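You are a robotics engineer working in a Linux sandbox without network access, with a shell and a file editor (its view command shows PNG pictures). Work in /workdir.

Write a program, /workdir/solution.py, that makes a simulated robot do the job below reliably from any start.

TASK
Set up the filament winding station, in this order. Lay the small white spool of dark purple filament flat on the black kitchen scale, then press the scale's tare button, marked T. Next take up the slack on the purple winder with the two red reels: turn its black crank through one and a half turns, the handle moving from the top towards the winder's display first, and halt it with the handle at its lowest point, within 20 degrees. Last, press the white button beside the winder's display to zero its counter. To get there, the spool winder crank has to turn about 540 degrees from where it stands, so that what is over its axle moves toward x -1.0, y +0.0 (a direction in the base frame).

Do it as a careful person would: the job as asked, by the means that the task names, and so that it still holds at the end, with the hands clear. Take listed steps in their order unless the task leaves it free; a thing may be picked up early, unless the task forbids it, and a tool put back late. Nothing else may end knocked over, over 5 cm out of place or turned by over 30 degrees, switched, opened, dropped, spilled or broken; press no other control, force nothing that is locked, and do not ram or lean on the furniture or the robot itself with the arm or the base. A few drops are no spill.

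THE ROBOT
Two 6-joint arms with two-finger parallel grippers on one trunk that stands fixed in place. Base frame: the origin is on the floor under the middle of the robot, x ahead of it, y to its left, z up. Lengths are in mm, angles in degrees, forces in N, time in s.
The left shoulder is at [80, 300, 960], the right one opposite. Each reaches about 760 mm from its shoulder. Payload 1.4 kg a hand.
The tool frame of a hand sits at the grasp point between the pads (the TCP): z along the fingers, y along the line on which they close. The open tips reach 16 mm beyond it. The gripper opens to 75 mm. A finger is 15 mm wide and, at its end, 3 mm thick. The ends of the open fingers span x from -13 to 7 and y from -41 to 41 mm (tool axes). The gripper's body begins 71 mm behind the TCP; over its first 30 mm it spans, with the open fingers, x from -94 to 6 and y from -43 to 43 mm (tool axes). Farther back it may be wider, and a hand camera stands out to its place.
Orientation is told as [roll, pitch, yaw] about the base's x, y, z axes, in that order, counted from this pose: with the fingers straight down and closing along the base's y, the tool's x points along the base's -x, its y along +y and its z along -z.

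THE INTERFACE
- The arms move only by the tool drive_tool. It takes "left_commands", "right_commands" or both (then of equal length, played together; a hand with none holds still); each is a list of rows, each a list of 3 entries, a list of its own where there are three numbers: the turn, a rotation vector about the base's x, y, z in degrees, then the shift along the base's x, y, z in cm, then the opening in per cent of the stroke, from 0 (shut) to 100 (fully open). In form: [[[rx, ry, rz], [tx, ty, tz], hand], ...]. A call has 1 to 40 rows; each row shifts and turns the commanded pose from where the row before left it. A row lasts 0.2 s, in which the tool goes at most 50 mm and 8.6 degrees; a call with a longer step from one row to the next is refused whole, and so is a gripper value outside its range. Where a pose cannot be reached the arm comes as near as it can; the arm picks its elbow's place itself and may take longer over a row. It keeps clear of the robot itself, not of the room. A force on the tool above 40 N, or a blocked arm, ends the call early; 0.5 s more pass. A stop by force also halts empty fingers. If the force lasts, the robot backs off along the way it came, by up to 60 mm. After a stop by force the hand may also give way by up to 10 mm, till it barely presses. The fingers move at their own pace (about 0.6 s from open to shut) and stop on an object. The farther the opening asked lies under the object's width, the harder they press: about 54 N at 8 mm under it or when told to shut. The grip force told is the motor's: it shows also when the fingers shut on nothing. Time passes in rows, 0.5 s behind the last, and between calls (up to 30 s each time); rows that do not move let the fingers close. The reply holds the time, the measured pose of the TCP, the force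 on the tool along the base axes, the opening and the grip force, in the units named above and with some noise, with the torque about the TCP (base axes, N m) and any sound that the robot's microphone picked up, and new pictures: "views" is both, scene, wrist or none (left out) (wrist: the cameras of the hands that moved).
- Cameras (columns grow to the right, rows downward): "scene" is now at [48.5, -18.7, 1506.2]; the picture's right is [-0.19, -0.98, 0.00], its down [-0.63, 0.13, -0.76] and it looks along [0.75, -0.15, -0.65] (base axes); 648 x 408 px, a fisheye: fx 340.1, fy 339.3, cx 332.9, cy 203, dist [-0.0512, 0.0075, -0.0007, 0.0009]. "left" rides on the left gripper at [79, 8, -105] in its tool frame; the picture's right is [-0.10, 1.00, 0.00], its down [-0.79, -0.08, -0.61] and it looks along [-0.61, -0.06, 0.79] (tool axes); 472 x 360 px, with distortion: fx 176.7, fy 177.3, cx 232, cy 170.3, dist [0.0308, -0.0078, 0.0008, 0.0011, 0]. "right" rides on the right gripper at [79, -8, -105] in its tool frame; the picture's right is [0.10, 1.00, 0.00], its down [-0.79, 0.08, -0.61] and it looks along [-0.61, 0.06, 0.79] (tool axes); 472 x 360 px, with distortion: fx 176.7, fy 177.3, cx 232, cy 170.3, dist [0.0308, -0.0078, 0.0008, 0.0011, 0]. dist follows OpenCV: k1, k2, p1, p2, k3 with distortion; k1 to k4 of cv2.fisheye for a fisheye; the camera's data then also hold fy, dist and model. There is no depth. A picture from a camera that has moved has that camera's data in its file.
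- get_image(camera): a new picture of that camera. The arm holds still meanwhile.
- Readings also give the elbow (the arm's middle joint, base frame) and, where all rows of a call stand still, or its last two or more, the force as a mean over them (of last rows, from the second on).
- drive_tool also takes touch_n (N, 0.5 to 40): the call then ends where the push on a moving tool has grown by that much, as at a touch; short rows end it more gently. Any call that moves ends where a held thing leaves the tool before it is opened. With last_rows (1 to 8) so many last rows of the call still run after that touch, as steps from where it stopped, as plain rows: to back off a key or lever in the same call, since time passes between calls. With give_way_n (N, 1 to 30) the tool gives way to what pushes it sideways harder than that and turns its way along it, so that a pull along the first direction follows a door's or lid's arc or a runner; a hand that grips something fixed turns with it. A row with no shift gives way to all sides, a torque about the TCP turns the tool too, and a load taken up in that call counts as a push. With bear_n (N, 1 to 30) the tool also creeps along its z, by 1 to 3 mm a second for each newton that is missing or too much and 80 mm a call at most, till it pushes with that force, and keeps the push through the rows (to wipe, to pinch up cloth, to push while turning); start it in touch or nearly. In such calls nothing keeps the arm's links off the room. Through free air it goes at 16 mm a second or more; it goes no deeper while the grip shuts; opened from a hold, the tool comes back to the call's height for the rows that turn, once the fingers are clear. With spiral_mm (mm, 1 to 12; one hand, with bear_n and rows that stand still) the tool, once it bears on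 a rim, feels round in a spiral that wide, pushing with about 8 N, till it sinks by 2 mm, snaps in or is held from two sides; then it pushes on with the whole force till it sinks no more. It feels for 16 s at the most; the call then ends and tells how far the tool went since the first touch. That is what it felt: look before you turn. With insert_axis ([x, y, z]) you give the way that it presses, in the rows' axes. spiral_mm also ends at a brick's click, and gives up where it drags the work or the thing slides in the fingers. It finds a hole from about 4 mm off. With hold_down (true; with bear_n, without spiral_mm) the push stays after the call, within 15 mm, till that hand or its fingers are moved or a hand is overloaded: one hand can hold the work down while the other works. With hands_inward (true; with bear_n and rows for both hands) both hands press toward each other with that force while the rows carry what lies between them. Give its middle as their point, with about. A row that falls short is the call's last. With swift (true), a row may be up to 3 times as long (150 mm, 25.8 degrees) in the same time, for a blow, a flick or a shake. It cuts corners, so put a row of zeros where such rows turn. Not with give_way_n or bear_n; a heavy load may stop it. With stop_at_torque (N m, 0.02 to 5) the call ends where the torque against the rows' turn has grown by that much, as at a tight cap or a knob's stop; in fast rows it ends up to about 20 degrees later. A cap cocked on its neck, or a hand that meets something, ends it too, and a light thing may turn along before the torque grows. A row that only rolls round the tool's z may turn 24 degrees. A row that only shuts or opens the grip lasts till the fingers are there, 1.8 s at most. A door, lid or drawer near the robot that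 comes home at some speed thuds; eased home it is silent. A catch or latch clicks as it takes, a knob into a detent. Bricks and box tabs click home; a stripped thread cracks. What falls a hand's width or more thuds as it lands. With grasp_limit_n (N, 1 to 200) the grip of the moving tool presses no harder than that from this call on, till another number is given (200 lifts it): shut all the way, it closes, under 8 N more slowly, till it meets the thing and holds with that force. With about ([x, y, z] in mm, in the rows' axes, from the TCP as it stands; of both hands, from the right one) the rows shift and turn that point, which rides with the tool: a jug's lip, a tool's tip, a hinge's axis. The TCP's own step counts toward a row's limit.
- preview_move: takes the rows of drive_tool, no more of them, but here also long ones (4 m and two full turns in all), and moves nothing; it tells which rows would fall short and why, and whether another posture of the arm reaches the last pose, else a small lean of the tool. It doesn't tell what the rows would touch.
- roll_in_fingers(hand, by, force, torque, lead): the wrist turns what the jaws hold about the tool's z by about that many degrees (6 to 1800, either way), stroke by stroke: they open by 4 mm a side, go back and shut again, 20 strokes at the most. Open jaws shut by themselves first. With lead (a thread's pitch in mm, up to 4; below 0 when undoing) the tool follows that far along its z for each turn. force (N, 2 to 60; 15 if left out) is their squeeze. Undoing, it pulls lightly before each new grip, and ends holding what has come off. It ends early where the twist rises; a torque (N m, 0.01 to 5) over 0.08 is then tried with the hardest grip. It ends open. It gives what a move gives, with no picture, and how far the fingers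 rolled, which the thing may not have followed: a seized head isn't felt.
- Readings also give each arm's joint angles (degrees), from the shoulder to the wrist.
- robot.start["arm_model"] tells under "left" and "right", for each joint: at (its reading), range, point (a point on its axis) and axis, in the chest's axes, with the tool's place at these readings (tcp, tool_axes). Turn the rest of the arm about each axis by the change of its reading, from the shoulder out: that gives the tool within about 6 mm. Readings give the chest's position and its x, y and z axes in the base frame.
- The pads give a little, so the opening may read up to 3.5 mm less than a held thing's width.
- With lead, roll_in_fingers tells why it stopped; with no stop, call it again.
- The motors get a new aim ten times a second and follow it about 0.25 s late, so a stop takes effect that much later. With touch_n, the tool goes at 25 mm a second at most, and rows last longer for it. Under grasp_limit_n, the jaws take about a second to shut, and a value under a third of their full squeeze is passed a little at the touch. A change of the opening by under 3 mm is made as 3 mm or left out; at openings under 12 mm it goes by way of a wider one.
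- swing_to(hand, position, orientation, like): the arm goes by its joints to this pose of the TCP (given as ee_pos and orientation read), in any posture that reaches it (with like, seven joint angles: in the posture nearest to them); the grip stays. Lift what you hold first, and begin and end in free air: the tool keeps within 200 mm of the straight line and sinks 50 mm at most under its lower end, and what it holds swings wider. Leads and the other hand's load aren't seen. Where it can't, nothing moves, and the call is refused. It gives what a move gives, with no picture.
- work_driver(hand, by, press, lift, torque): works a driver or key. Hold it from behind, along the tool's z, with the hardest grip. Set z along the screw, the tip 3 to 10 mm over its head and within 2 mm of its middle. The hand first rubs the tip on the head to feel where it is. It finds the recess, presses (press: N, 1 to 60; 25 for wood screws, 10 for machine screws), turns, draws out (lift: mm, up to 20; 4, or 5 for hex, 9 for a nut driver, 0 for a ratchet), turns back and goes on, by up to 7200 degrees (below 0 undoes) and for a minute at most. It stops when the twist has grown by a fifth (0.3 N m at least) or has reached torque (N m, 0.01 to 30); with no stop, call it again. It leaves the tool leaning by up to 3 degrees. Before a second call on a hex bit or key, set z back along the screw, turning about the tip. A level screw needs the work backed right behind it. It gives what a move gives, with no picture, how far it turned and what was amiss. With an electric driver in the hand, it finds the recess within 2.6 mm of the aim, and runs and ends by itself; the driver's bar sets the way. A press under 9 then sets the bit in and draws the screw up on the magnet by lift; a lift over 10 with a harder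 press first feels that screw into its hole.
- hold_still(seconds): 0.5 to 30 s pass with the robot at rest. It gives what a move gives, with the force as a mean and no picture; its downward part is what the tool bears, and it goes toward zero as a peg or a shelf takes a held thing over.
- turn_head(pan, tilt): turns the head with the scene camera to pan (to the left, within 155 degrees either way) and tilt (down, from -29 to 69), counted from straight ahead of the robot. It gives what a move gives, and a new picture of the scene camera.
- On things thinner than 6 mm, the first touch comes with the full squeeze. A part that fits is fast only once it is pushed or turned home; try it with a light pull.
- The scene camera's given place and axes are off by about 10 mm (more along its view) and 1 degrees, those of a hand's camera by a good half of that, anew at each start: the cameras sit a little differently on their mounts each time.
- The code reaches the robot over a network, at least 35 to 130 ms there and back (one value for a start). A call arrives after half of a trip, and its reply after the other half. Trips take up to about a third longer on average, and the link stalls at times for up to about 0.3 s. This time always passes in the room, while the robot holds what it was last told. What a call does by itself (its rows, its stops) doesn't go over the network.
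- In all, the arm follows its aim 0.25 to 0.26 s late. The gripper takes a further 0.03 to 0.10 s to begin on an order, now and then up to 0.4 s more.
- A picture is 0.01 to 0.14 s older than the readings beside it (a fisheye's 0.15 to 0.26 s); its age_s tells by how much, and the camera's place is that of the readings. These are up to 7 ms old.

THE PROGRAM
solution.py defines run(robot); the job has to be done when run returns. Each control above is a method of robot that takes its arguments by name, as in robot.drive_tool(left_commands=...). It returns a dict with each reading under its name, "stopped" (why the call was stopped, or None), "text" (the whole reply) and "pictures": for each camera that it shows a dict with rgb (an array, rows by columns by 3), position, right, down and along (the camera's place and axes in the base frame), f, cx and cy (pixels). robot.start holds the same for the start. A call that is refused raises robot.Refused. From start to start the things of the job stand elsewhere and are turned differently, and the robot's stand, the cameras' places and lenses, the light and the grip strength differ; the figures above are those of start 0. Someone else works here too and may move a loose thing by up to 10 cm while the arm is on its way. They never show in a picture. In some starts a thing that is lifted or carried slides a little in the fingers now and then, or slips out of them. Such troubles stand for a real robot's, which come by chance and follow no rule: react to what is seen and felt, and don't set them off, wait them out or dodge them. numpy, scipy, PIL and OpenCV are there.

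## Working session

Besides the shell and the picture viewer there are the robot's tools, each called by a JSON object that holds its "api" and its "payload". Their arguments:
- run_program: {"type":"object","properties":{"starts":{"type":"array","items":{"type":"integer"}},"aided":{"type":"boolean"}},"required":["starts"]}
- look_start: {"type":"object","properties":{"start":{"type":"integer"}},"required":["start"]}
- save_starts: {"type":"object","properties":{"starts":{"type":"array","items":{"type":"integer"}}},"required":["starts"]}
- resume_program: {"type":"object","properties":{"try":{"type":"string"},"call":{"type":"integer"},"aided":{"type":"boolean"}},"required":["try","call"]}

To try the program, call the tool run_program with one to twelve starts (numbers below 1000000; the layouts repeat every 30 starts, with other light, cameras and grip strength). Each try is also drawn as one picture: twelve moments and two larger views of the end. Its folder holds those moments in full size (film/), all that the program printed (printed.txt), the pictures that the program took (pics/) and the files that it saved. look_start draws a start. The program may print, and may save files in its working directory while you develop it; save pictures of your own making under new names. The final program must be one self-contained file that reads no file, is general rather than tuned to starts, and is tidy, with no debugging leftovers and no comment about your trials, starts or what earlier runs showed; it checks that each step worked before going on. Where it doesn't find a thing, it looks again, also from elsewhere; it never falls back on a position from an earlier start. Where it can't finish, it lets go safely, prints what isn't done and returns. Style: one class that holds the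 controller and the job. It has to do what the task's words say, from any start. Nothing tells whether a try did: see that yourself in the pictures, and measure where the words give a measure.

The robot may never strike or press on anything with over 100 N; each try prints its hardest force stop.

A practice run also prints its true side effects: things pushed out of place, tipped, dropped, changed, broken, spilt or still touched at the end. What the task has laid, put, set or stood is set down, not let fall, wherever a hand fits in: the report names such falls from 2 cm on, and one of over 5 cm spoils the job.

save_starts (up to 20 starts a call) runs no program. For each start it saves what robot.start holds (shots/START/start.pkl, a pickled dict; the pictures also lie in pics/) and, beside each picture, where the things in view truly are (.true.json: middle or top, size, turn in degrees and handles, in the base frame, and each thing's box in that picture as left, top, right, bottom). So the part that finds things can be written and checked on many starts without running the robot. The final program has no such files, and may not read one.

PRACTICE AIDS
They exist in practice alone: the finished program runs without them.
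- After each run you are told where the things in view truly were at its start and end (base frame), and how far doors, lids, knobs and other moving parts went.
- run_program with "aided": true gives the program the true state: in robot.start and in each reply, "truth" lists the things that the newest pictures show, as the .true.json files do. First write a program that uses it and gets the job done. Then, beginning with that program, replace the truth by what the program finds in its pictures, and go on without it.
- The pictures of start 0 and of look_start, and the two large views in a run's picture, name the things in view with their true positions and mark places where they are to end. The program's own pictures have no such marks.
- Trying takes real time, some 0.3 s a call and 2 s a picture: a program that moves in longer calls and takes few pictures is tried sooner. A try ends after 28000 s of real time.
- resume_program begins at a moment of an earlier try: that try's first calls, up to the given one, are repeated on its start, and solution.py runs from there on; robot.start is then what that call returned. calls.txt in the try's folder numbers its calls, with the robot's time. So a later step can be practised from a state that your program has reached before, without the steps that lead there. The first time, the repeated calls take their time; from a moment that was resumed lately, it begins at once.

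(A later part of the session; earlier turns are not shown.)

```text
truly, at the end (base frame, mm): part-used spool middle [719.0, 43.0, 881.0], turned -1.0 degrees; kitchen scale pan top [638.0, 250.0, 878.0], turned -90.0 degrees; kitchen scale tare button middle [534.0, 195.0, 879.0], slid to -0.0 (shut 0.0, open 2.0); spool winder crank middle [650.0, -136.0, 993.0], turned to 0.0 degrees (shut 0.0, open 360.0); model turret middle [550.0, 580.0, 883.0], turned 0.0 degrees; dark gel tin middle [540.0, 695.0, 870.0], turned -80.0 degrees; load bracket middle [615.0, 670.0, 882.0], turned -70.0 degrees; printed knob middle [650.0, 580.0, 874.0], turned 0.0 degrees; dark gel tin middle [540.0, 790.0, 870.0], turned -86.0 degrees; load bracket middle [615.0, 750.0, 882.0], turned -90.0 degrees; kitchen scale middle [620.0, 250.0, 869.0], turned -90.0 degrees; lab oven heat dial middle [694.0, 720.0, 990.0], turned to 0.0 degrees (shut 0.0, open 180.0); lab oven start button middle [700.0, 720.0, 920.0], slid to -0.0 (shut 0.0, open 3.0)
truly, parts that move: spool winder crank turns from 0 (shut) to 360 (open) degrees: 0 at the start, 0 to 0 on the way, 0 at the end; spool winder zero button slides from 0 (shut) to 3 (open) mm: -0 at the start, -0 to -0 on the way, -0 at the end; drying bench third drawer slides from 0 (shut) to 330 (open) mm: 0 at the start, 0 to 0 on the way, 0 at the end; drying bench fourth drawer slides from 0 (shut) to 330 (open) mm: 0 at the start, 0 to 0 on the way, 0 at the end; turntable scanner start button slides from 0 (shut) to 3 (open) mm: -0 at the start, -0 to -0 on the way, -0 at the end; lab oven heat dial turns from 0 (shut) to 180 (open) degrees: 0 at the start, 0 to 0 on the way, 0 at the end; lab oven start button slides from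 0 (shut) to 3 (open) mm: -0 at the start, -0 to -0 on the way, -0 at the end; right spare dry box lid turns from 0 (shut) to 115 (open) degrees: -0 at the start, -0 to -0 on the way, -0 at the end
ow 20.6
 14 lay_spool/release_spool/move [ 591.2  108.  1004.7] err [ 5.   0.5 19.6] [-1.1 -3.3  0.1] F [-2.6, 0.3, -0.2] gap 74.9 elbow 45.9
 15 lay_spool/survey/park/move [426.3 110.9 995.5] err [-3.7  2.9 -4.5] [0.6 1.2 0. ] F [-5.5, 2.6, -5.5] gap 74.9 elbow 81.0
 16 lay_spool/survey/park/move [322.1 501.8 988.8] err [2.1 1.8 3.8] [ 0.7 -0.6  0.1] F [-6.6, -5.3, -3.4] gap 74.9 elbow 77.5
 17   FIT SPOOL lay_spool/survey q=0.75 [724.   51.2 902. ] d [74.  51.2  0. ] r [ 0. -0.  0.]
 18 lay_spool/grip_spool/move [518.6 147.2 857.3] err [ -95.4   61.  -129.7] [16.  21.7  1.8] F [-0.3, 2.1, 22.2] gap 74.9 elbow 19.7
 19   FIT tips lay_spool/grip_spool q=0.70 [-2.9  4.9 -3.6] d [-2.9  4.9 -3.6] r [-0. -0.  0.]
 19   FIT SPOOL lay_spool/grip_spool q=0.45 [716.   55.3 866.7] d [ -8.    4.2 -35.3] r [0.6 2.1 0. ]
 20 lay_spool/release_spool/move [543.7 138.2 890.4] err [30.1 -9.  -6.9] [-2.2 -9.  -0.5] F [-1.2, 0.5, 9.3] gap 74.9 elbow 22.5
 21 lay_spool/release_spool/move [456.6 144.8 936.8] err [-2.  -2.4 -5.5] [-0.6  1.   0.2] F [-7.9, 3.7, -3.2] gap 74.9 elbow 46.8
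 22 lay_spool/survey/park/move [478.1 125.6 971.8] err [ 33.  -19.2  -3.2] [-4.4 -7.3 -0.1] F [6.2, -3.6, 2.9] gap 74.9 elbow 36.1
 23 lay_spool/survey/park/move [429.6 143.3 996.9] err [-0.4 -1.5 -3.1] [-0.1  0.7 -0.1] F [3.4, -3.7, 0.4] gap 74.9 elbow 85.5
 24 lay_spool/survey/park/move [319.8 498.8 986.8] err [-0.2 -1.2  1.8] [-0.2  0.   0.2] F [-5.9, -4.4, -4.5] gap 74.9 elbow 77.9
 25   FIT SPOOL lay_spool/survey q=0.75 [724.   51.2 902. ] d [74.  51.2  0. ] r [ 0. -0. -0.]
   >> heard: click
   >> stopped in row 22 (left hand): the force on the tool passed its limit at 40 N (the readings are from after the stop); the commanded pose is now the measured one
 26 lay_spool/grip_spool/move [535.6 147.7 889.8] err [-78.4  61.5 -97.2] [ 5.7 17.4  5.1] F [4.8, -1.0, 5.8] gap 74.9 elbow 25.6
Stopped, as the left arm was stopped: stopped in row 22 (left hand): the force on the tool passed its limit at 40 N (the readings are from after the stop); the commanded pose is now the measured one. Not done: lay the spool on the scale; tare the scale; turn the crank; zero the counter
 27 park/move [517.  146.5 902.5] err [  7.   -1.2 -72.5] [0.6 3.  0.6] F [-7.7, 3.3, -1.8] gap 74.9 elbow 24.7
 28 park/move [422.4 151.1 990.6] err [-7.6  3.4 -9.4] [0.5 2.8 0. ] F [-0.2, 0.5, -0.3] gap 74.9 elbow 86.8
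 29 park/move [311.  507.6 975.3] err [-9.   7.6 -9.7] [-0.7  3.3 -0.3] F [2.2, 0.5, 0.4] gap 74.9 elbow 77.8

start 54: the program ran to its end; ended at 199 s after 130 calls; force stops 0; side effects: none; picture: runs/011_start54/film.png
truly, at the start (base frame, mm): part-used spool middle [653.0, -6.0, 881.0], turned 14.0 degrees; kitchen scale pan top [638.0, 200.0, 878.0], turned -90.0 degrees; spool winder crank middle [650.0, -186.0, 993.0], turned to 0.0 degrees (shut 0.0, open 360.0); kitchen scale middle [620.0, 200.0, 869.0], turned -90.0 degrees; model turret middle [550.0, 530.0, 883.0], turned 0.0 degrees; drying bench third drawer middle [680.0, 346.0, 733.0], slid to 0.0 (shut 0.0, open 330.0); printed knob middle [650.0, 530.0, 874.0], turned 0.0 degrees; dark gel tin middle [540.0, 645.0, 870.0], turned -80.0 degrees; drying bench fourth drawer middle [680.0, -81.0, 733.0], slid to 0.0 (shut 0.0, open 330.0); load bracket middle [615.0, 620.0, 882.0], turned -70.0 degrees; right spare dry box middle [820.0, 380.0, 986.0], turned -90.0 degrees
truly, at the end (base frame, mm): part-used spool middle [644.0, 203.0, 899.0], turned 21.0 degrees; kitchen scale tare button middle [534.0, 145.0, 879.0], slid to -0.0 (shut 0.0, open 2.0); spool winder crank middle [650.0, -186.0, 987.0], turned to 537.8 degrees (shut 0.0, open 360.0); model turret middle [550.0, 530.0, 883.0], turned 0.0 degrees; dark gel tin middle [540.0, 645.0, 870.0], turned -80.0 degrees; load bracket middle [615.0, 620.0, 882.0], turned -70.0 degrees; printed knob middle [650.0, 530.0, 874.0], turned 0.0 degrees; load bracket middle [615.0, 700.0, 882.0], turned -90.0 degrees; lab oven heat dial middle [694.0, 670.0, 990.0], turned to 0.0 degrees (shut 0.0, open 180.0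); lab oven start button middle [700.0, 670.0, 920.0], slid to -0.0 (shut 0.0, open 3.0); kitchen scale middle [620.0, 200.0, 869.0], turned -90.0 degrees
truly, parts that move: spool winder crank turns from 0 (shut) to 360 (open) degrees: 0 at the start, -0.1 to 537.8 on the way, 537.8 at the end; drying bench third drawer slides from 0 (shut) to 330 (open) mm: 0 at the start, 0 to 0 on the way, 0 at the end; drying bench fourth drawer slides from 0 (shut) to 330 (open) mm: 0 at the start, 0 to 0 on the way, 0 at the end; lab oven heat dial turns from 0 (shut) to 180 (open) degrees: 0 at the start, 0 to 0 on the way, 0 at the end; lab oven start button slides from 0 (shut) to 3 (open) mm: -0 at the start, -0 to -0 on the way, -0 at the end; turntable scanner start button slides from 0 (shut) to 3 (open) mm: -0 at the start, -0 to -0 on the way, -0 at the end; turntable scanner table turns from 0 (shut) to 360 (open) degrees: -0 at the start, -0 to -0 on the way, -0 at the end; right spare dry box lid turns from 0 (shut) to 115 (open) degrees: -0 at the start, -0 to -0 on the way, -0 at the end
51.1 -285.4  923. ] gap 74.8 0.0
113 wind/turn_crank/move [ 571.6 -321.   953.8] err [0.5 0.4 0.6] [ 0.  -0.1 -0.1] F [4.6, -0.9, -1.7] gap 74.8 elbow 120.8
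114 wind/view_crank/move [ 494.1 -394.4 1060.2] err [0.1 0.  3.3] [-0.2 -0.1  0.1] F [6.4, -4.5, 5.4] gap 74.8 elbow 67.7
115   FIT tips wind/view_crank q=0.65 [ 4.1 -7.5 -0.6] d [ 4.1 -7.5 -0.6] r [ 0. -0.  0.]
115   FIT crank wind/view_crank q=0.60 [ 638.7 -241.9  992.4] d [-0.8 -1.9  0.4] r [ 0.8 -0.2  0.2] true angle 537.8
115   FIT handle wind/view_crank q=0.62 [ 638.8 -243.3  989.7] d [-0.   0.   0.1] r [-0.   0.5  0. ] true angle 537.8
Done: turn the crank
116 zero/view_counter/move [ 485.2 -201.9  987.9] err [-0.6  1.5 -1.1] [ 0.1 -0.  -0.1] F [0.0, -2.0, 0.0] gap 74.8 elbow 102.2
117   FIT tips zero/view_counter q=0.65 [ 4.1 -7.6 -0.7] d [ 4.1 -7.6 -0.7] r [ 0. -0.  0.]
117   FIT COUNTER zero/view_counter q=0.82 [ 510.2 -221.6  901.1] d [-0.5 -3.2 -2.9] r [1.5 0.4 1.2]
118 zero/press [ 485.1 -202.4  987.7] gap 0.0 36.0
119 zero/press/move [ 502.1 -224.2  947.3] err [-2.   0.2 -2.4] [0.3 0.3 0.2] F [-2.4, 0.0, 0.8] gap 0.0 elbow 106.8
120   FIT COUNTER zero/press q=0.78 [ 510.4 -224.7  903.5] d [ 0.  -0.4  1.7] r [-0.6  1.  -0.5]
121 zero/press/move [ 504.1 -224.4  930.5] err [-0.8 -0.2 -1. ] [-0.   0.3  0.1] F [0.9, 0.1, 1.4] gap 0.0 elbow 107.5
122 zero/press/ease [ 505.5 -224.1  920.9] err [0.6 0.1 3.4] [ 0.2 -0.2 -0.1] F [1.0, 0.2, 3.2] gap 0.0 elbow 109.3
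   >> heard: click
123 zero/press [ 505.3 -223.7  918.7] err [0.4 0.5 1.2] [ 0.1 -0.2 -0.1] F [-0.4, -0.5, 4.9] gap 0.0 elbow 109.6
124 zero/press [ 504.9 -225.2  918.2] err [ 0.  -1.   0.7] [ 0.1 -0.1 -0. ] F [-1.7, -0.8, 6.0] gap 0.0 elbow 109.6
125 zero/press [ 506.4 -223.7  921.6] err [1.5 0.5 2.1] [-0.1 -0.4 -0. ] F [-5.2, -1.5, 0.1] gap 0.0 elbow 109.1
126 zero/press/ease [ 505.2 -225.1  956.2] err [ 0.3 -0.9  1.7] [ 0.2 -0.5 -0. ] F [0.7, 1.0, -3.3] gap 0.0 elbow 104.1
127 zero/view_counter/move [ 485.6 -209.7  988.5] err [ 0.2 -0.3  1.7] [-0.1 -0.5 -0.1] F [0.1, -0.8, -2.8] gap 74.5 elbow 101.8
128   FIT tips zero/view_counter q=0.64 [ 4.1 -7.6 -0.6] d [ 4.1 -7.6 -0.6] r [ 0. -0.  0.]
128   FIT COUNTER zero/view_counter q=0.81 [ 512.2 -223.1  902. ] d [1.9 1.2 0.2] r [ 0.4 -1.   0.5]
Done: zero the counter
129 park/move [ 429.9 -210.1 1002.5] err [-0.1 -0.4  2.5] [ 0.1 -0.3 -0.3] F [-4.4, -2.6, -3.9] gap 74.5 elbow 97.2
130 park/move [ 319.3 -502.2  983.9] err [-0.7 -2.2 -1.1] [0.3 0.  0.2] F [-5.8, 6.1, -4.1] gap 74.5 elbow 83.1

start 57: the program ran to its end; ended at 25 s after 12 calls; force stops 1, the hardest at 40 N; side effects: none; picture: runs/011_start57/film.png
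truly, at the start (base frame, mm): part-used spool middle [659.0, -29.0, 881.0], turned 7.0 degrees; kitchen scale pan top [638.0, 200.0, 878.0], turned -90.0 degrees; spool winder crank middle [650.0, -186.0, 993.0], turned to 0.0 degrees (shut 0.0, open 360.0); kitchen scale middle [620.0, 200.0, 869.0], turned -90.0 degrees; model turret middle [550.0, 530.0, 883.0], turned 0.0 degrees; drying bench third drawer middle [680.0, 346.0, 733.0], slid to 0.0 (shut 0.0, open 330.0); printed knob middle [650.0, 530.0, 874.0], turned 0.0 degrees; dark gel tin middle [540.0, 645.0, 870.0], turned -80.0 degrees; drying bench fourth drawer middle [680.0, -81.0, 733.0], slid to 0.0 (shut 0.0, open 330.0); load bracket middle [615.0, 620.0, 882.0], turned -70.0 degrees; right spare dry box middle [820.0, 380.0, 986.0], turned -90.0 degrees
truly, at the end (base frame, mm): part-used spool middle [659.0, -29.0, 881.0], turned 7.0 degrees; kitchen scale pan top [638.0, 200.0, 878.0], turned -90.0 degrees; kitchen scale tare button middle [534.0, 145.0, 879.0], slid to -0.0 (shut 0.0, open 2.0); spool winder crank middle [650.0, -186.0, 993.0], turned to 0.0 degrees (shut 0.0, open 360.0); model turret middle [550.0, 530.0, 883.0], turned 0.0 degrees; dark gel tin middle [540.0, 645.0, 870.0], turned -80.0 degrees; load bracket middle [615.0, 620.0, 882.0], turned -70.0 degrees; printed knob middle [650.0, 530.0, 874.0], turned 0.0 degrees; load bracket middle [615.0, 700.0, 882.0], turned -90.0 degrees; lab oven heat dial middle [694.0, 670.0, 990.0], turned to 0.0 degrees (shut 0.0, open 180.0); lab oven start button middle [700.0, 670.0, 920.0], slid to -0.0 (shut 0.0, open 3.0); kitchen scale middle [620.0, 200.0, 869.0], turned -90.0 degrees
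truly, parts that move: spool winder crank turns from 0 (shut) to 360 (open) degrees: 0 at the start, 0 to 0 on the way, 0 at the end; drying bench third drawer slides from 0 (shut) to 330 (open) mm: 0 at the start, 0 to 0 on the way, 0 at the end; drying bench fourth drawer slides from 0 (shut) to 330 (open) mm: 0 at the start, 0 to 0 on the way, 0 at the end; lab oven heat dial turns from 0 (shut) to 180 (open) degrees: 0 at the start, 0 to 0 on the way, 0 at the end; lab oven start button slides from 0 (shut) to 3 (open) mm: -0 at the start, -0 to -0 on the way, -0 at the end; turntable scanner start button slides from 0 (shut) to 3 (open) mm: -0 at the start, -0 to -0 on the way, -0 at the end; turntable scanner table turns from 0 (shut) to 360 (open) degrees: -0 at the start, -0 to -0 on the way, -0 at the end; right spare dry box lid turns from 0 (shut) to 115 (open) degrees: -0 at the start, -0 to -0 on the way, -0 at the end
  1 lay_spool/survey/park/move [369.6 301.2 975.8] err [0.1 0.1 0.8] [0.  0.  0.1] F [-0.3, 0.1, -1.7] gap 75.0 elbow 84.5
  2 lay_spool/survey/park/move [318.6 499.9 983.7] err [-1.4 -0.1 -1.3] [-0.3  0.   0.3] F [-6.2, -5.3, -3.3] gap 75.0 elbow 83.1
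  3 lay_spool/survey/park/move [ 370.  -300.6  975.4] err [-1.2  0.8  0.4] [-0.   0.1  0. ] F [-0.2, -0.3, -3.0] gap 75.0 elbow 84.7
  4 lay_spool/survey/park/move [ 318.1 -500.6  986.1] err [-1.9 -0.6  1.1] [ 0.1  0.  -0.1] F [-1.3, 2.3, -3.2] gap 75.0 elbow 82.5
  5   FIT SPOOL lay_spool/survey q=0.77 [665.5 -30.  902.1] d [ 15.5 -30.    0.1] r [ 0. -0. -0.]
  6   FIT SCALE lay_spool/view_scale/survey q=0.93 [644.9 205.2 878.1] d [ -5.1 205.2   0.1] r [-0. -0. -0.]
  7 lay_spool/view_scale/move [510.5 169.  984.4] err [ 0.6 -1.2  1.3] [ 0.1 -0.3 -0.1] F [-2.6, 0.1, -0.8] gap 75.0 elbow 73.1
  8   FIT tips lay_spool/view_scale q=0.60 [ 4.8  1.1 -2.6] d [ 4.8  1.1 -2.6] r [-0.  0.  0.]
  8   FIT SCALE lay_spool/view_scale q=0.92 [638.7 194.6 872.2] d [ -6.2 -10.6  -5.9] r [-0.1  1.9 -3.1]
   >> stopped in row 9 (left hand): the force on the tool passed its limit at 40 N (the readings are from after the stop); the commanded pose is now the measured one
  9 lay_spool/grip_spool/move [497.7  62.7 884.2] err [ -57.8   57.7 -102.9] [ 9.6 17.7  0.8] F [1.0, -1.0, 1.0] gap 74.8 elbow 21.0
Stopped, as the left arm was stopped: stopped in row 9 (left hand): the force on the tool passed its limit at 40 N (the readings are from after the stop); the commanded pose is now the measured one. Not done: lay the spool on the scale; tare the scale; turn the crank; zero the counter
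 10 park/move [486.1  51.6 896.8] err [ 15.6 -11.1 -78.2] [-0.1 -0.2 -0.2] F [0.9, 0.7, 0.5] gap 75.0 elbow 20.9
 11 park/move [ 431.7   59.7 1002.1] err [ 1.7 -3.   2.1] [-0.   0.  -0.3] F [1.6, -0.1, -0.5] gap 75.0 elbow 71.3
 12 park/move [317.7 501.  985.6] err [-2.3  1.   0.6] [ 0.1  0.1 -0.1] F [-6.4, -4.5, -3.1] gap 75.0 elbow 81.1
```

```bash
cd /workdir; for s in 36 42 54 41; do echo == $s; grep -v 'tips\|park' runs/011_start$s/printed.txt | sed 's/lay_spool\///' | cut -c1-150 | awk '/Done: lay/{exit} {print}' | head -24; done
```

```text
== 36
  5   FIT SPOOL survey q=0.78 [641.9  26.8 901.9] d [-8.1 26.8 -0.1] r [ 0.  0. -0.]
  6   FIT SCALE view_scale/survey q=0.56 [622.2 262.4 877.9] d [-27.8 262.4  -0.1] r [-0.   0.   0.8]
  7 view_scale/move [486.1 225.2 980.2] err [-1.1 -2.2 -2.7] [ 0.2  0.1 -0.1] F [-6.9, 1.8, -3.3] gap 75.0 elbow 86.3
  8   FIT SCALE view_scale q=0.90 [633.6 250.4 859.3] d [ 11.4 -12.  -18.7] r [ 1.4  4.4 -3.2]
  9 grip_spool/move [526.2  65.8 976.4] err [ -5.7   4.  -10.5] [1.2 2.5 0. ] F [-1.5, 1.3, 0.3] gap 75.0 elbow 17.1
 10   FIT SPOOL grip_spool q=0.72 [642.9  38.3 863.8] d [  1.   11.5 -38.1] r [2.6 2.6 0. ]
 11 grip_spool/move [633.2  87.7 899.4] err [ 0.3  2.4 -0.4] [ 0.1  0.6 -0.3] F [-4.5, 1.9, -1.3] gap 75.0 elbow 26.6
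 12   FIT SPOOL grip_spool q=0.21 [647.4  42.3 863. ] d [ 4.5  4.  -0.8] r [ 1.1 -1.5 -0.1]
 13 release_spool/move [610.3  94.2 913.8] err [-17.9   6.5 -25.6] [1.4 4.3 0.5] F [-4.8, 2.7, 2.1] gap 75.0 elbow 20.7
 14 release_spool/move [575.3  86.4 991.6] err [ 2.1 -1.3  7.2] [-0.9 -2.1 -0.3] F [-6.6, 4.0, -3.1] gap 75.0 elbow 47.8
 17   FIT SPOOL survey q=0.76 [640.2  26.8 901.9] d [-9.8 26.8 -0.1] r [ 0.  0. -0.]
 18 grip_spool/move [528.7  64.7 988.7] err [-1.5  2.9  1.8] [ 0.4  0.7 -0.1] F [-1.7, 1.3, 0.3] gap 75.0 elbow 16.5
 19   FIT SPOOL grip_spool q=0.73 [642.2  39.4 861.6] d [  2.   12.6 -40.3] r [2.8 2.8 0. ]
 20 grip_spool/move [634.7  84.8 906. ] err [ 2.5 -1.6  8.4] [-0.7 -1.3 -0. ] F [8.7, -3.8, 0.7] gap 75.0 elbow 25.3
 21   FIT SPOOL grip_spool q=0.20 [651.4  40.2 859. ] d [ 9.2  0.7 -2.7] r [ 1.8  1.2 -0. ]
   TRUTH part-used spool [658.0, 16.0, 881.0] -> [651.0, 20.0, 881.0] -119.0 0
 22 release_spool/move [603.5  94.1 902.4] err [-26.2   9.3 -43.6] [2.7 7.6 0.7] F [3.7, -1.3, 2.1] gap 75.0 elbow 17.8
 23 release_spool/move [572.7  82.7 998. ] err [-2.  -2.1  7. ] [-0.5 -1.1 -0.3] F [-0.9, 1.2, -0.8] gap 75.0 elbow 45.5
 26   FIT SPOOL survey q=0.76 [631.4  31.4 901.9] d [-18.6  31.4  -0.1] r [ 0.  0. -0.]
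 27 grip_spool/move [520.7  68.  990.4] err [-0.7  1.6  3.5] [-0.2  0.5 -0.2] F [-5.8, 3.7, -2.2] gap 75.0 elbow 34.0
 28   FIT SPOOL grip_spool q=0.72 [646.4  35.8 887.3] d [ 15.    4.4 -14.7] r [1.8 0.5 0. ]
 29 grip_spool/move [636.5  82.6 922.1] err [ 0.1 -0.2 -1.2] [-0.  -0.3  0.2] F [7.7, -3.9, -0.2] gap 75.0 elbow 24.8
 30   FIT SPOOL grip_spool q=0.70 [644.4  34.6 865.8] d [ -2.   -1.2 -21.5] r [0.5 2.4 0.1]
 31 grip_spool/move [634.   81.2 911.3] err [-0.4 -0.4  9.5] [-0.5 -0.7 -0.2] F [-12.5, 5.1, -1.6] gap 75.0 elbow 31.0
== 42
  5   FIT SPOOL survey q=0.75 [672.5  56.1 902. ] d [22.5 56.1  0. ] r [ 0. -0. -0.]
  6   FIT SCALE view_scale/survey q=0.79 [642.7 259.6 877.9] d [ -7.3 259.6  -0.1] r [-0.   0.   0.6]
  7 view_scale/move [505.9 225.7 982.8] err [-1.8  1.1 -0.1] [-0.1  0.1 -0.1] F [-8.3, 2.2, -3.1] gap 74.9 elbow 79.8
  8   FIT SCALE view_scale q=0.87 [635.1 249.9 862. ] d [ -7.6  -9.8 -15.9] r [-1.8  3.2 -0. ]
  9 grip_spool/move [530.9 106.4 919.3] err [-31.6  15.3 -67.7] [ 5.8 12.7  0.6] F [8.4, -3.0, 0.0] gap 74.9 elbow 21.8
 10   FIT SPOOL grip_spool q=0.73 [656.   65.3 856.7] d [-16.5   9.2 -45.3] r [2.6 4.  0. ]
   TRUTH part-used spool [670.0, 49.0, 881.0] -> [717.0, 44.0, 881.0] -1.0 0
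 11 grip_spool/move [646.2 107.5 900.1] err [ 0.2 -4.8  7.4] [-0.7 -0.3 -0.5] F [-5.7, 1.1, 0.1] gap 74.9 elbow 23.5
 12   FIT SPOOL grip_spool q=0.10 [650.1  61.5 862. ] d [-5.8 -3.8  5.2] r [-1.3 -0.5  0.1]
 13 release_spool/move [605.8 119.8 893.4] err [-35.4  12.3 -46.7] [3.7 9.5 0.6] F [-5.3, 1.8, -0.5] gap 74.9 elbow 20.6
 14 release_spool/move [ 591.2  108.  1004.7] err [ 5.   0.5 19.6] [-1.1 -3.3  0.1] F [-2.6, 0.3, -0.2] gap 74.9 elbow 45.9
 17   FIT SPOOL survey q=0.75 [724.   51.2 902. ] d [74.  51.2  0. ] r [ 0. -0.  0.]
 18 grip_spool/move [518.6 147.2 857.3] err [ -95.4   61.  -129.7] [16.  21.7  1.8] F [-0.3, 2.1, 22.2] gap 74.9 elbow 19.7
 19   FIT SPOOL grip_spool q=0.45 [716.   55.3 866.7] d [ -8.    4.2 -35.3] r [0.6 2.1 0. ]
 20 release_spool/move [543.7 138.2 890.4] err [30.1 -9.  -6.9] [-2.2 -9.  -0.5] F [-1.2, 0.5, 9.3] gap 74.9 elbow 22.5
 21 release_spool/move [456.6 144.8 936.8] err [-2.  -2.4 -5.5] [-0.6  1.   0.2] F [-7.9, 3.7, -3.2] gap 74.9 elbow 46.8
 25   FIT SPOOL survey q=0.75 [724.   51.2 902. ] d [74.  51.2  0. ] r [ 0. -0. -0.]
   >> heard: click
   >> stopped in row 22 (left hand): the force on the tool passed its limit at 40 N (the readings are from after the stop); the commanded pose is now 
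 26 grip_spool/move [535.6 147.7 889.8] err [-78.4  61.5 -97.2] [ 5.7 17.4  5.1] F [4.8, -1.0, 5.8] gap 74.9 elbow 25.6
Stopped, as the left arm was stopped: stopped in row 22 (left hand): the force on the tool passed its limit at 40 N (the readings are from after the s
== 54
  5   FIT SPOOL survey q=0.86 [653.9   5.8 902. ] d [ 3.9  5.8 -0. ] r [ 0. -0. -0.]
  6   FIT SCALE view_scale/survey q=0.73 [640.5 212.1 877.9] d [ -9.5 212.1  -0.1] r [-0.   0.   1.4]
  7 view_scale/move [506.1 176.3 983.9] err [ 0.6 -0.8  1. ] [ 0.1 -0.5 -0.2] F [-9.2, 3.5, -4.3] gap 75.1 elbow 76.0
  8   FIT SCALE view_scale q=0.86 [645.  193.8 886.4] d [  4.5 -18.3   8.5] r [-1.2 -2.2 -2.4]
  9 grip_spool/move [543.7  40.5 981.3] err [-0.2 -0.3 -5.7] [0.2 0.7 0.1] F [-5.3, 3.5, -3.5] gap 75.1 elbow 36.8
 10   FIT SPOOL grip_spool q=0.78 [654.6  -9.4 907.8] d [  0.7 -15.2   5.9] r [-0.8 -0.5 -0. ]
 11 grip_spool/move [647.   35.9 949.2] err [ 2.4 -1.7  5.4] [-0.4 -1.2 -0.2] F [-7.0, 4.2, -0.6] gap 75.1 elbow 20.5
 12   FIT SPOOL grip_spool q=0.78 [663.1 -12.5 931.1] d [ 8.5 -3.1 23.3] r [-0.6 -2.1  0. ]
 13 grip_spool/move [641.   40.6 924.2] err [-12.1   6.1 -42.9] [ 2.8  5.7 -0.2] F [7.5, -4.1, -0.8] gap 75.1 elbow 21.2
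 14   FIT SPOOL grip_spool q=0.77 [656.4 -12.8 912.2] d [ -6.7  -0.3 -19. ] r [ 0.9  2.1 -0. ]
 15 grip_spool/move [638.3  37.7 921.2] err [ -8.1   3.5 -27. ] [1.5 3.6 0.2] F [1.4, -0.4, 1.6] gap 75.1 elbow 19.9
 16   FIT SPOOL grip_spool q=0.74 [657.1 -13.8 913. ] d [ 0.7 -0.9  0.8] r [-0.1 -0.  -0. ]
 17 grip_spool/move [648.   37.6 911.9] err [ -9.2   4.5 -19.6] [ 1.4  3.2 -0. ] F [-3.7, 1.3, 2.8] gap 75.1 elbow 18.5
 18 grip_spool/ease [658.5  33.4 904.8] err [1.3 0.3 1.3] [-0.1 -0.2  0.1] F [12.3, -6.5, 0.3] gap 75.1 elbow 31.2
   TRUTH part-used spool [653.0, -6.0, 881.0] -> [659.0, -8.0, 881.0] 21.0 0
 19 grip_spool [659.1  33.6 908.7] gap 49.6 50.3
   TRUTH part-used spool [659.0, -8.0, 881.0] -> [650.0, -2.0, 932.0] 21.0 1
 20 move [650.1  34.9 962. ] err [ 1.   1.3 17.3] [ 0.2 -1.3  0.1] F [-4.3, 2.9, -4.4] gap 49.6 elbow 21.8
 21   FIT SPOOL held_spool q=0.83 [652.1  -9.1 966.2] d [ 2.   3.  -4.8] r [-0.6 -2.2  0. ]
   TRUTH part-used spool [650.0, -2.0, 932.0] -> [649.0, -2.0, 909.0] 21.0 1
 22 move [651.9  34.9 939.5] err [ 2.  -0.   3.6] [ 0.2 -0.6 -0.1] F [-3.8, 1.4, -2.2] gap 49.6 elbow 19.4
 23   FIT SPOOL held_spool q=0.84 [653.8  -9.1 942.9] d [ 1.9  3.  -5.6] r [ 0.1 -0.6 -0. ]
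   TRUTH part-used spool [649.0, -2.0, 909.0] -> [641.0, 203.0, 909.0] 21.0 1
 24 move [640.2 247.1 937.7] err [1.9 1.4 1.7] [ 0.3 -0.2 -0. ] F [8.6, -0.8, -2.8] gap 49.6 elbow 74.7
== 41
  5   FIT SPOOL survey q=0.77 [629.3  58.8 901.9] d [-20.7  58.8  -0.1] r [ 0. -0.  0.]
  6   FIT SCALE view_scale/survey q=0.58 [631.9 255.5 877.9] d [-18.1 255.5  -0.1] r [-0.   0.  -0.6]
  7 view_scale/move [497.1 220.4 983.3] err [ 0.2 -0.1  0.4] [ 0.1 -0.2 -0.1] F [-7.1, 2.2, -2.7] gap 74.9 elbow 82.4
  8   FIT SCALE view_scale q=0.90 [638.5 253.9 866.4] d [  6.5  -1.7 -11.5] r [ 2.8  2.6 -0.9]
  9 grip_spool/move [517.4  94.3 988. ] err [-1.9  0.5  1.1] [ 0.1  0.1 -0.2] F [-9.0, 5.7, -4.4] gap 74.9 elbow 50.7
 10   FIT SPOOL grip_spool q=0.79 [651.6  56.9 900.1] d [22.3 -1.9 -1.8] r [ 0.2 -1.7  0. ]
 11 grip_spool/move [630.3 109.3 911.2] err [-11.3   5.4 -24.9] [1.9 4.2 0.2] F [1.1, -1.6, 1.5] gap 74.9 elbow 19.8
 12   FIT SPOOL grip_spool q=0.26 [636.1  64.5 900.9] d [-15.6   7.5   0.8] r [1.6 3.2 0.1]
 13 release_spool/move [608.4 115.5 915.4] err [-16.9   6.2 -35.8] [1.4 4.4 0.7] F [-1.8, 1.4, 8.9] gap 74.9 elbow 15.6
   TRUTH part-used spool [645.0, 54.0, 881.0] -> [640.0, 56.0, 881.0] 90.0 0
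 14 release_spool/move [571.5 109.4 997.6] err [1.2 0.1 1.4] [-0.2 -0.5 -0.4] F [-2.0, 0.8, -1.7] gap 74.9 elbow 40.9
 17   FIT SPOOL survey q=0.80 [624.5  60.9 901.9] d [-25.5  60.9  -0.1] r [ 0. -0.  0.]
 18 grip_spool/move [513.8  95.4 989.2] err [-0.7 -0.5  2.3] [-0.2 -0.1 -0.2] F [-10.5, 6.4, -4.0] gap 74.9 elbow 53.4
 19   FIT SPOOL grip_spool q=0.80 [644.6  59.5 899.9] d [20.1 -1.4 -2. ] r [ 0.3 -1.4  0. ]
 20 grip_spool/move [618.1 115.2 898.1] err [-16.5   8.7 -37.8] [ 2.5  6.3 -0.3] F [-3.5, 2.3, 0.8] gap 74.9 elbow 18.4
 21   FIT SPOOL grip_spool q=0.22 [628.7  68.7 896.4] d [-15.8   9.2  -3.5] r [1.  1.6 0. ]
   TRUTH part-used spool [640.0, 56.0, 881.0] -> [630.0, 60.0, 881.0] 91.0 0
 22 release_spool/move [601.6 118.2 911.8] err [-11.5   3.  -26.3] [0.3 2.4 1.3] F [0.0, 0.6, 10.5] gap 74.9 elbow 15.0
   TRUTH part-used spool [630.0, 60.0, 881.0] -> [622.0, 62.0, 881.0] 93.0 0
 23 release_spool/move [561.  114.1 986.9] err [ 2.9 -1.1  3.8] [-0.4 -1.1 -0.1] F [0.0, -0.2, -1.7] gap 74.9 elbow 41.8
 26   FIT SPOOL survey q=0.79 [607.3  67.6 901.9] d [-42.7  67.6  -0.1] r [ 0. -0.  0.]
 27 grip_spool/move [497.4 100.8 991.4] err [ 0.1 -1.8  4.5] [-0.2 -0.3 -0.2] F [-6.3, 4.4, -3.1] gap 74.9 elbow 61.6
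 28   FIT SPOOL grip_spool q=0.78 [624.9  65.9 900.7] d [17.6 -1.6 -1.3] r [ 0.3 -1.6  0. ]
 29 grip_spool/move [612.9 112.5 934.1] err [-2.  -0.4 -2.6] [0.2 0.8 0.1] F [-4.2, 0.4, -0.6] gap 74.9 elbow 27.6
```

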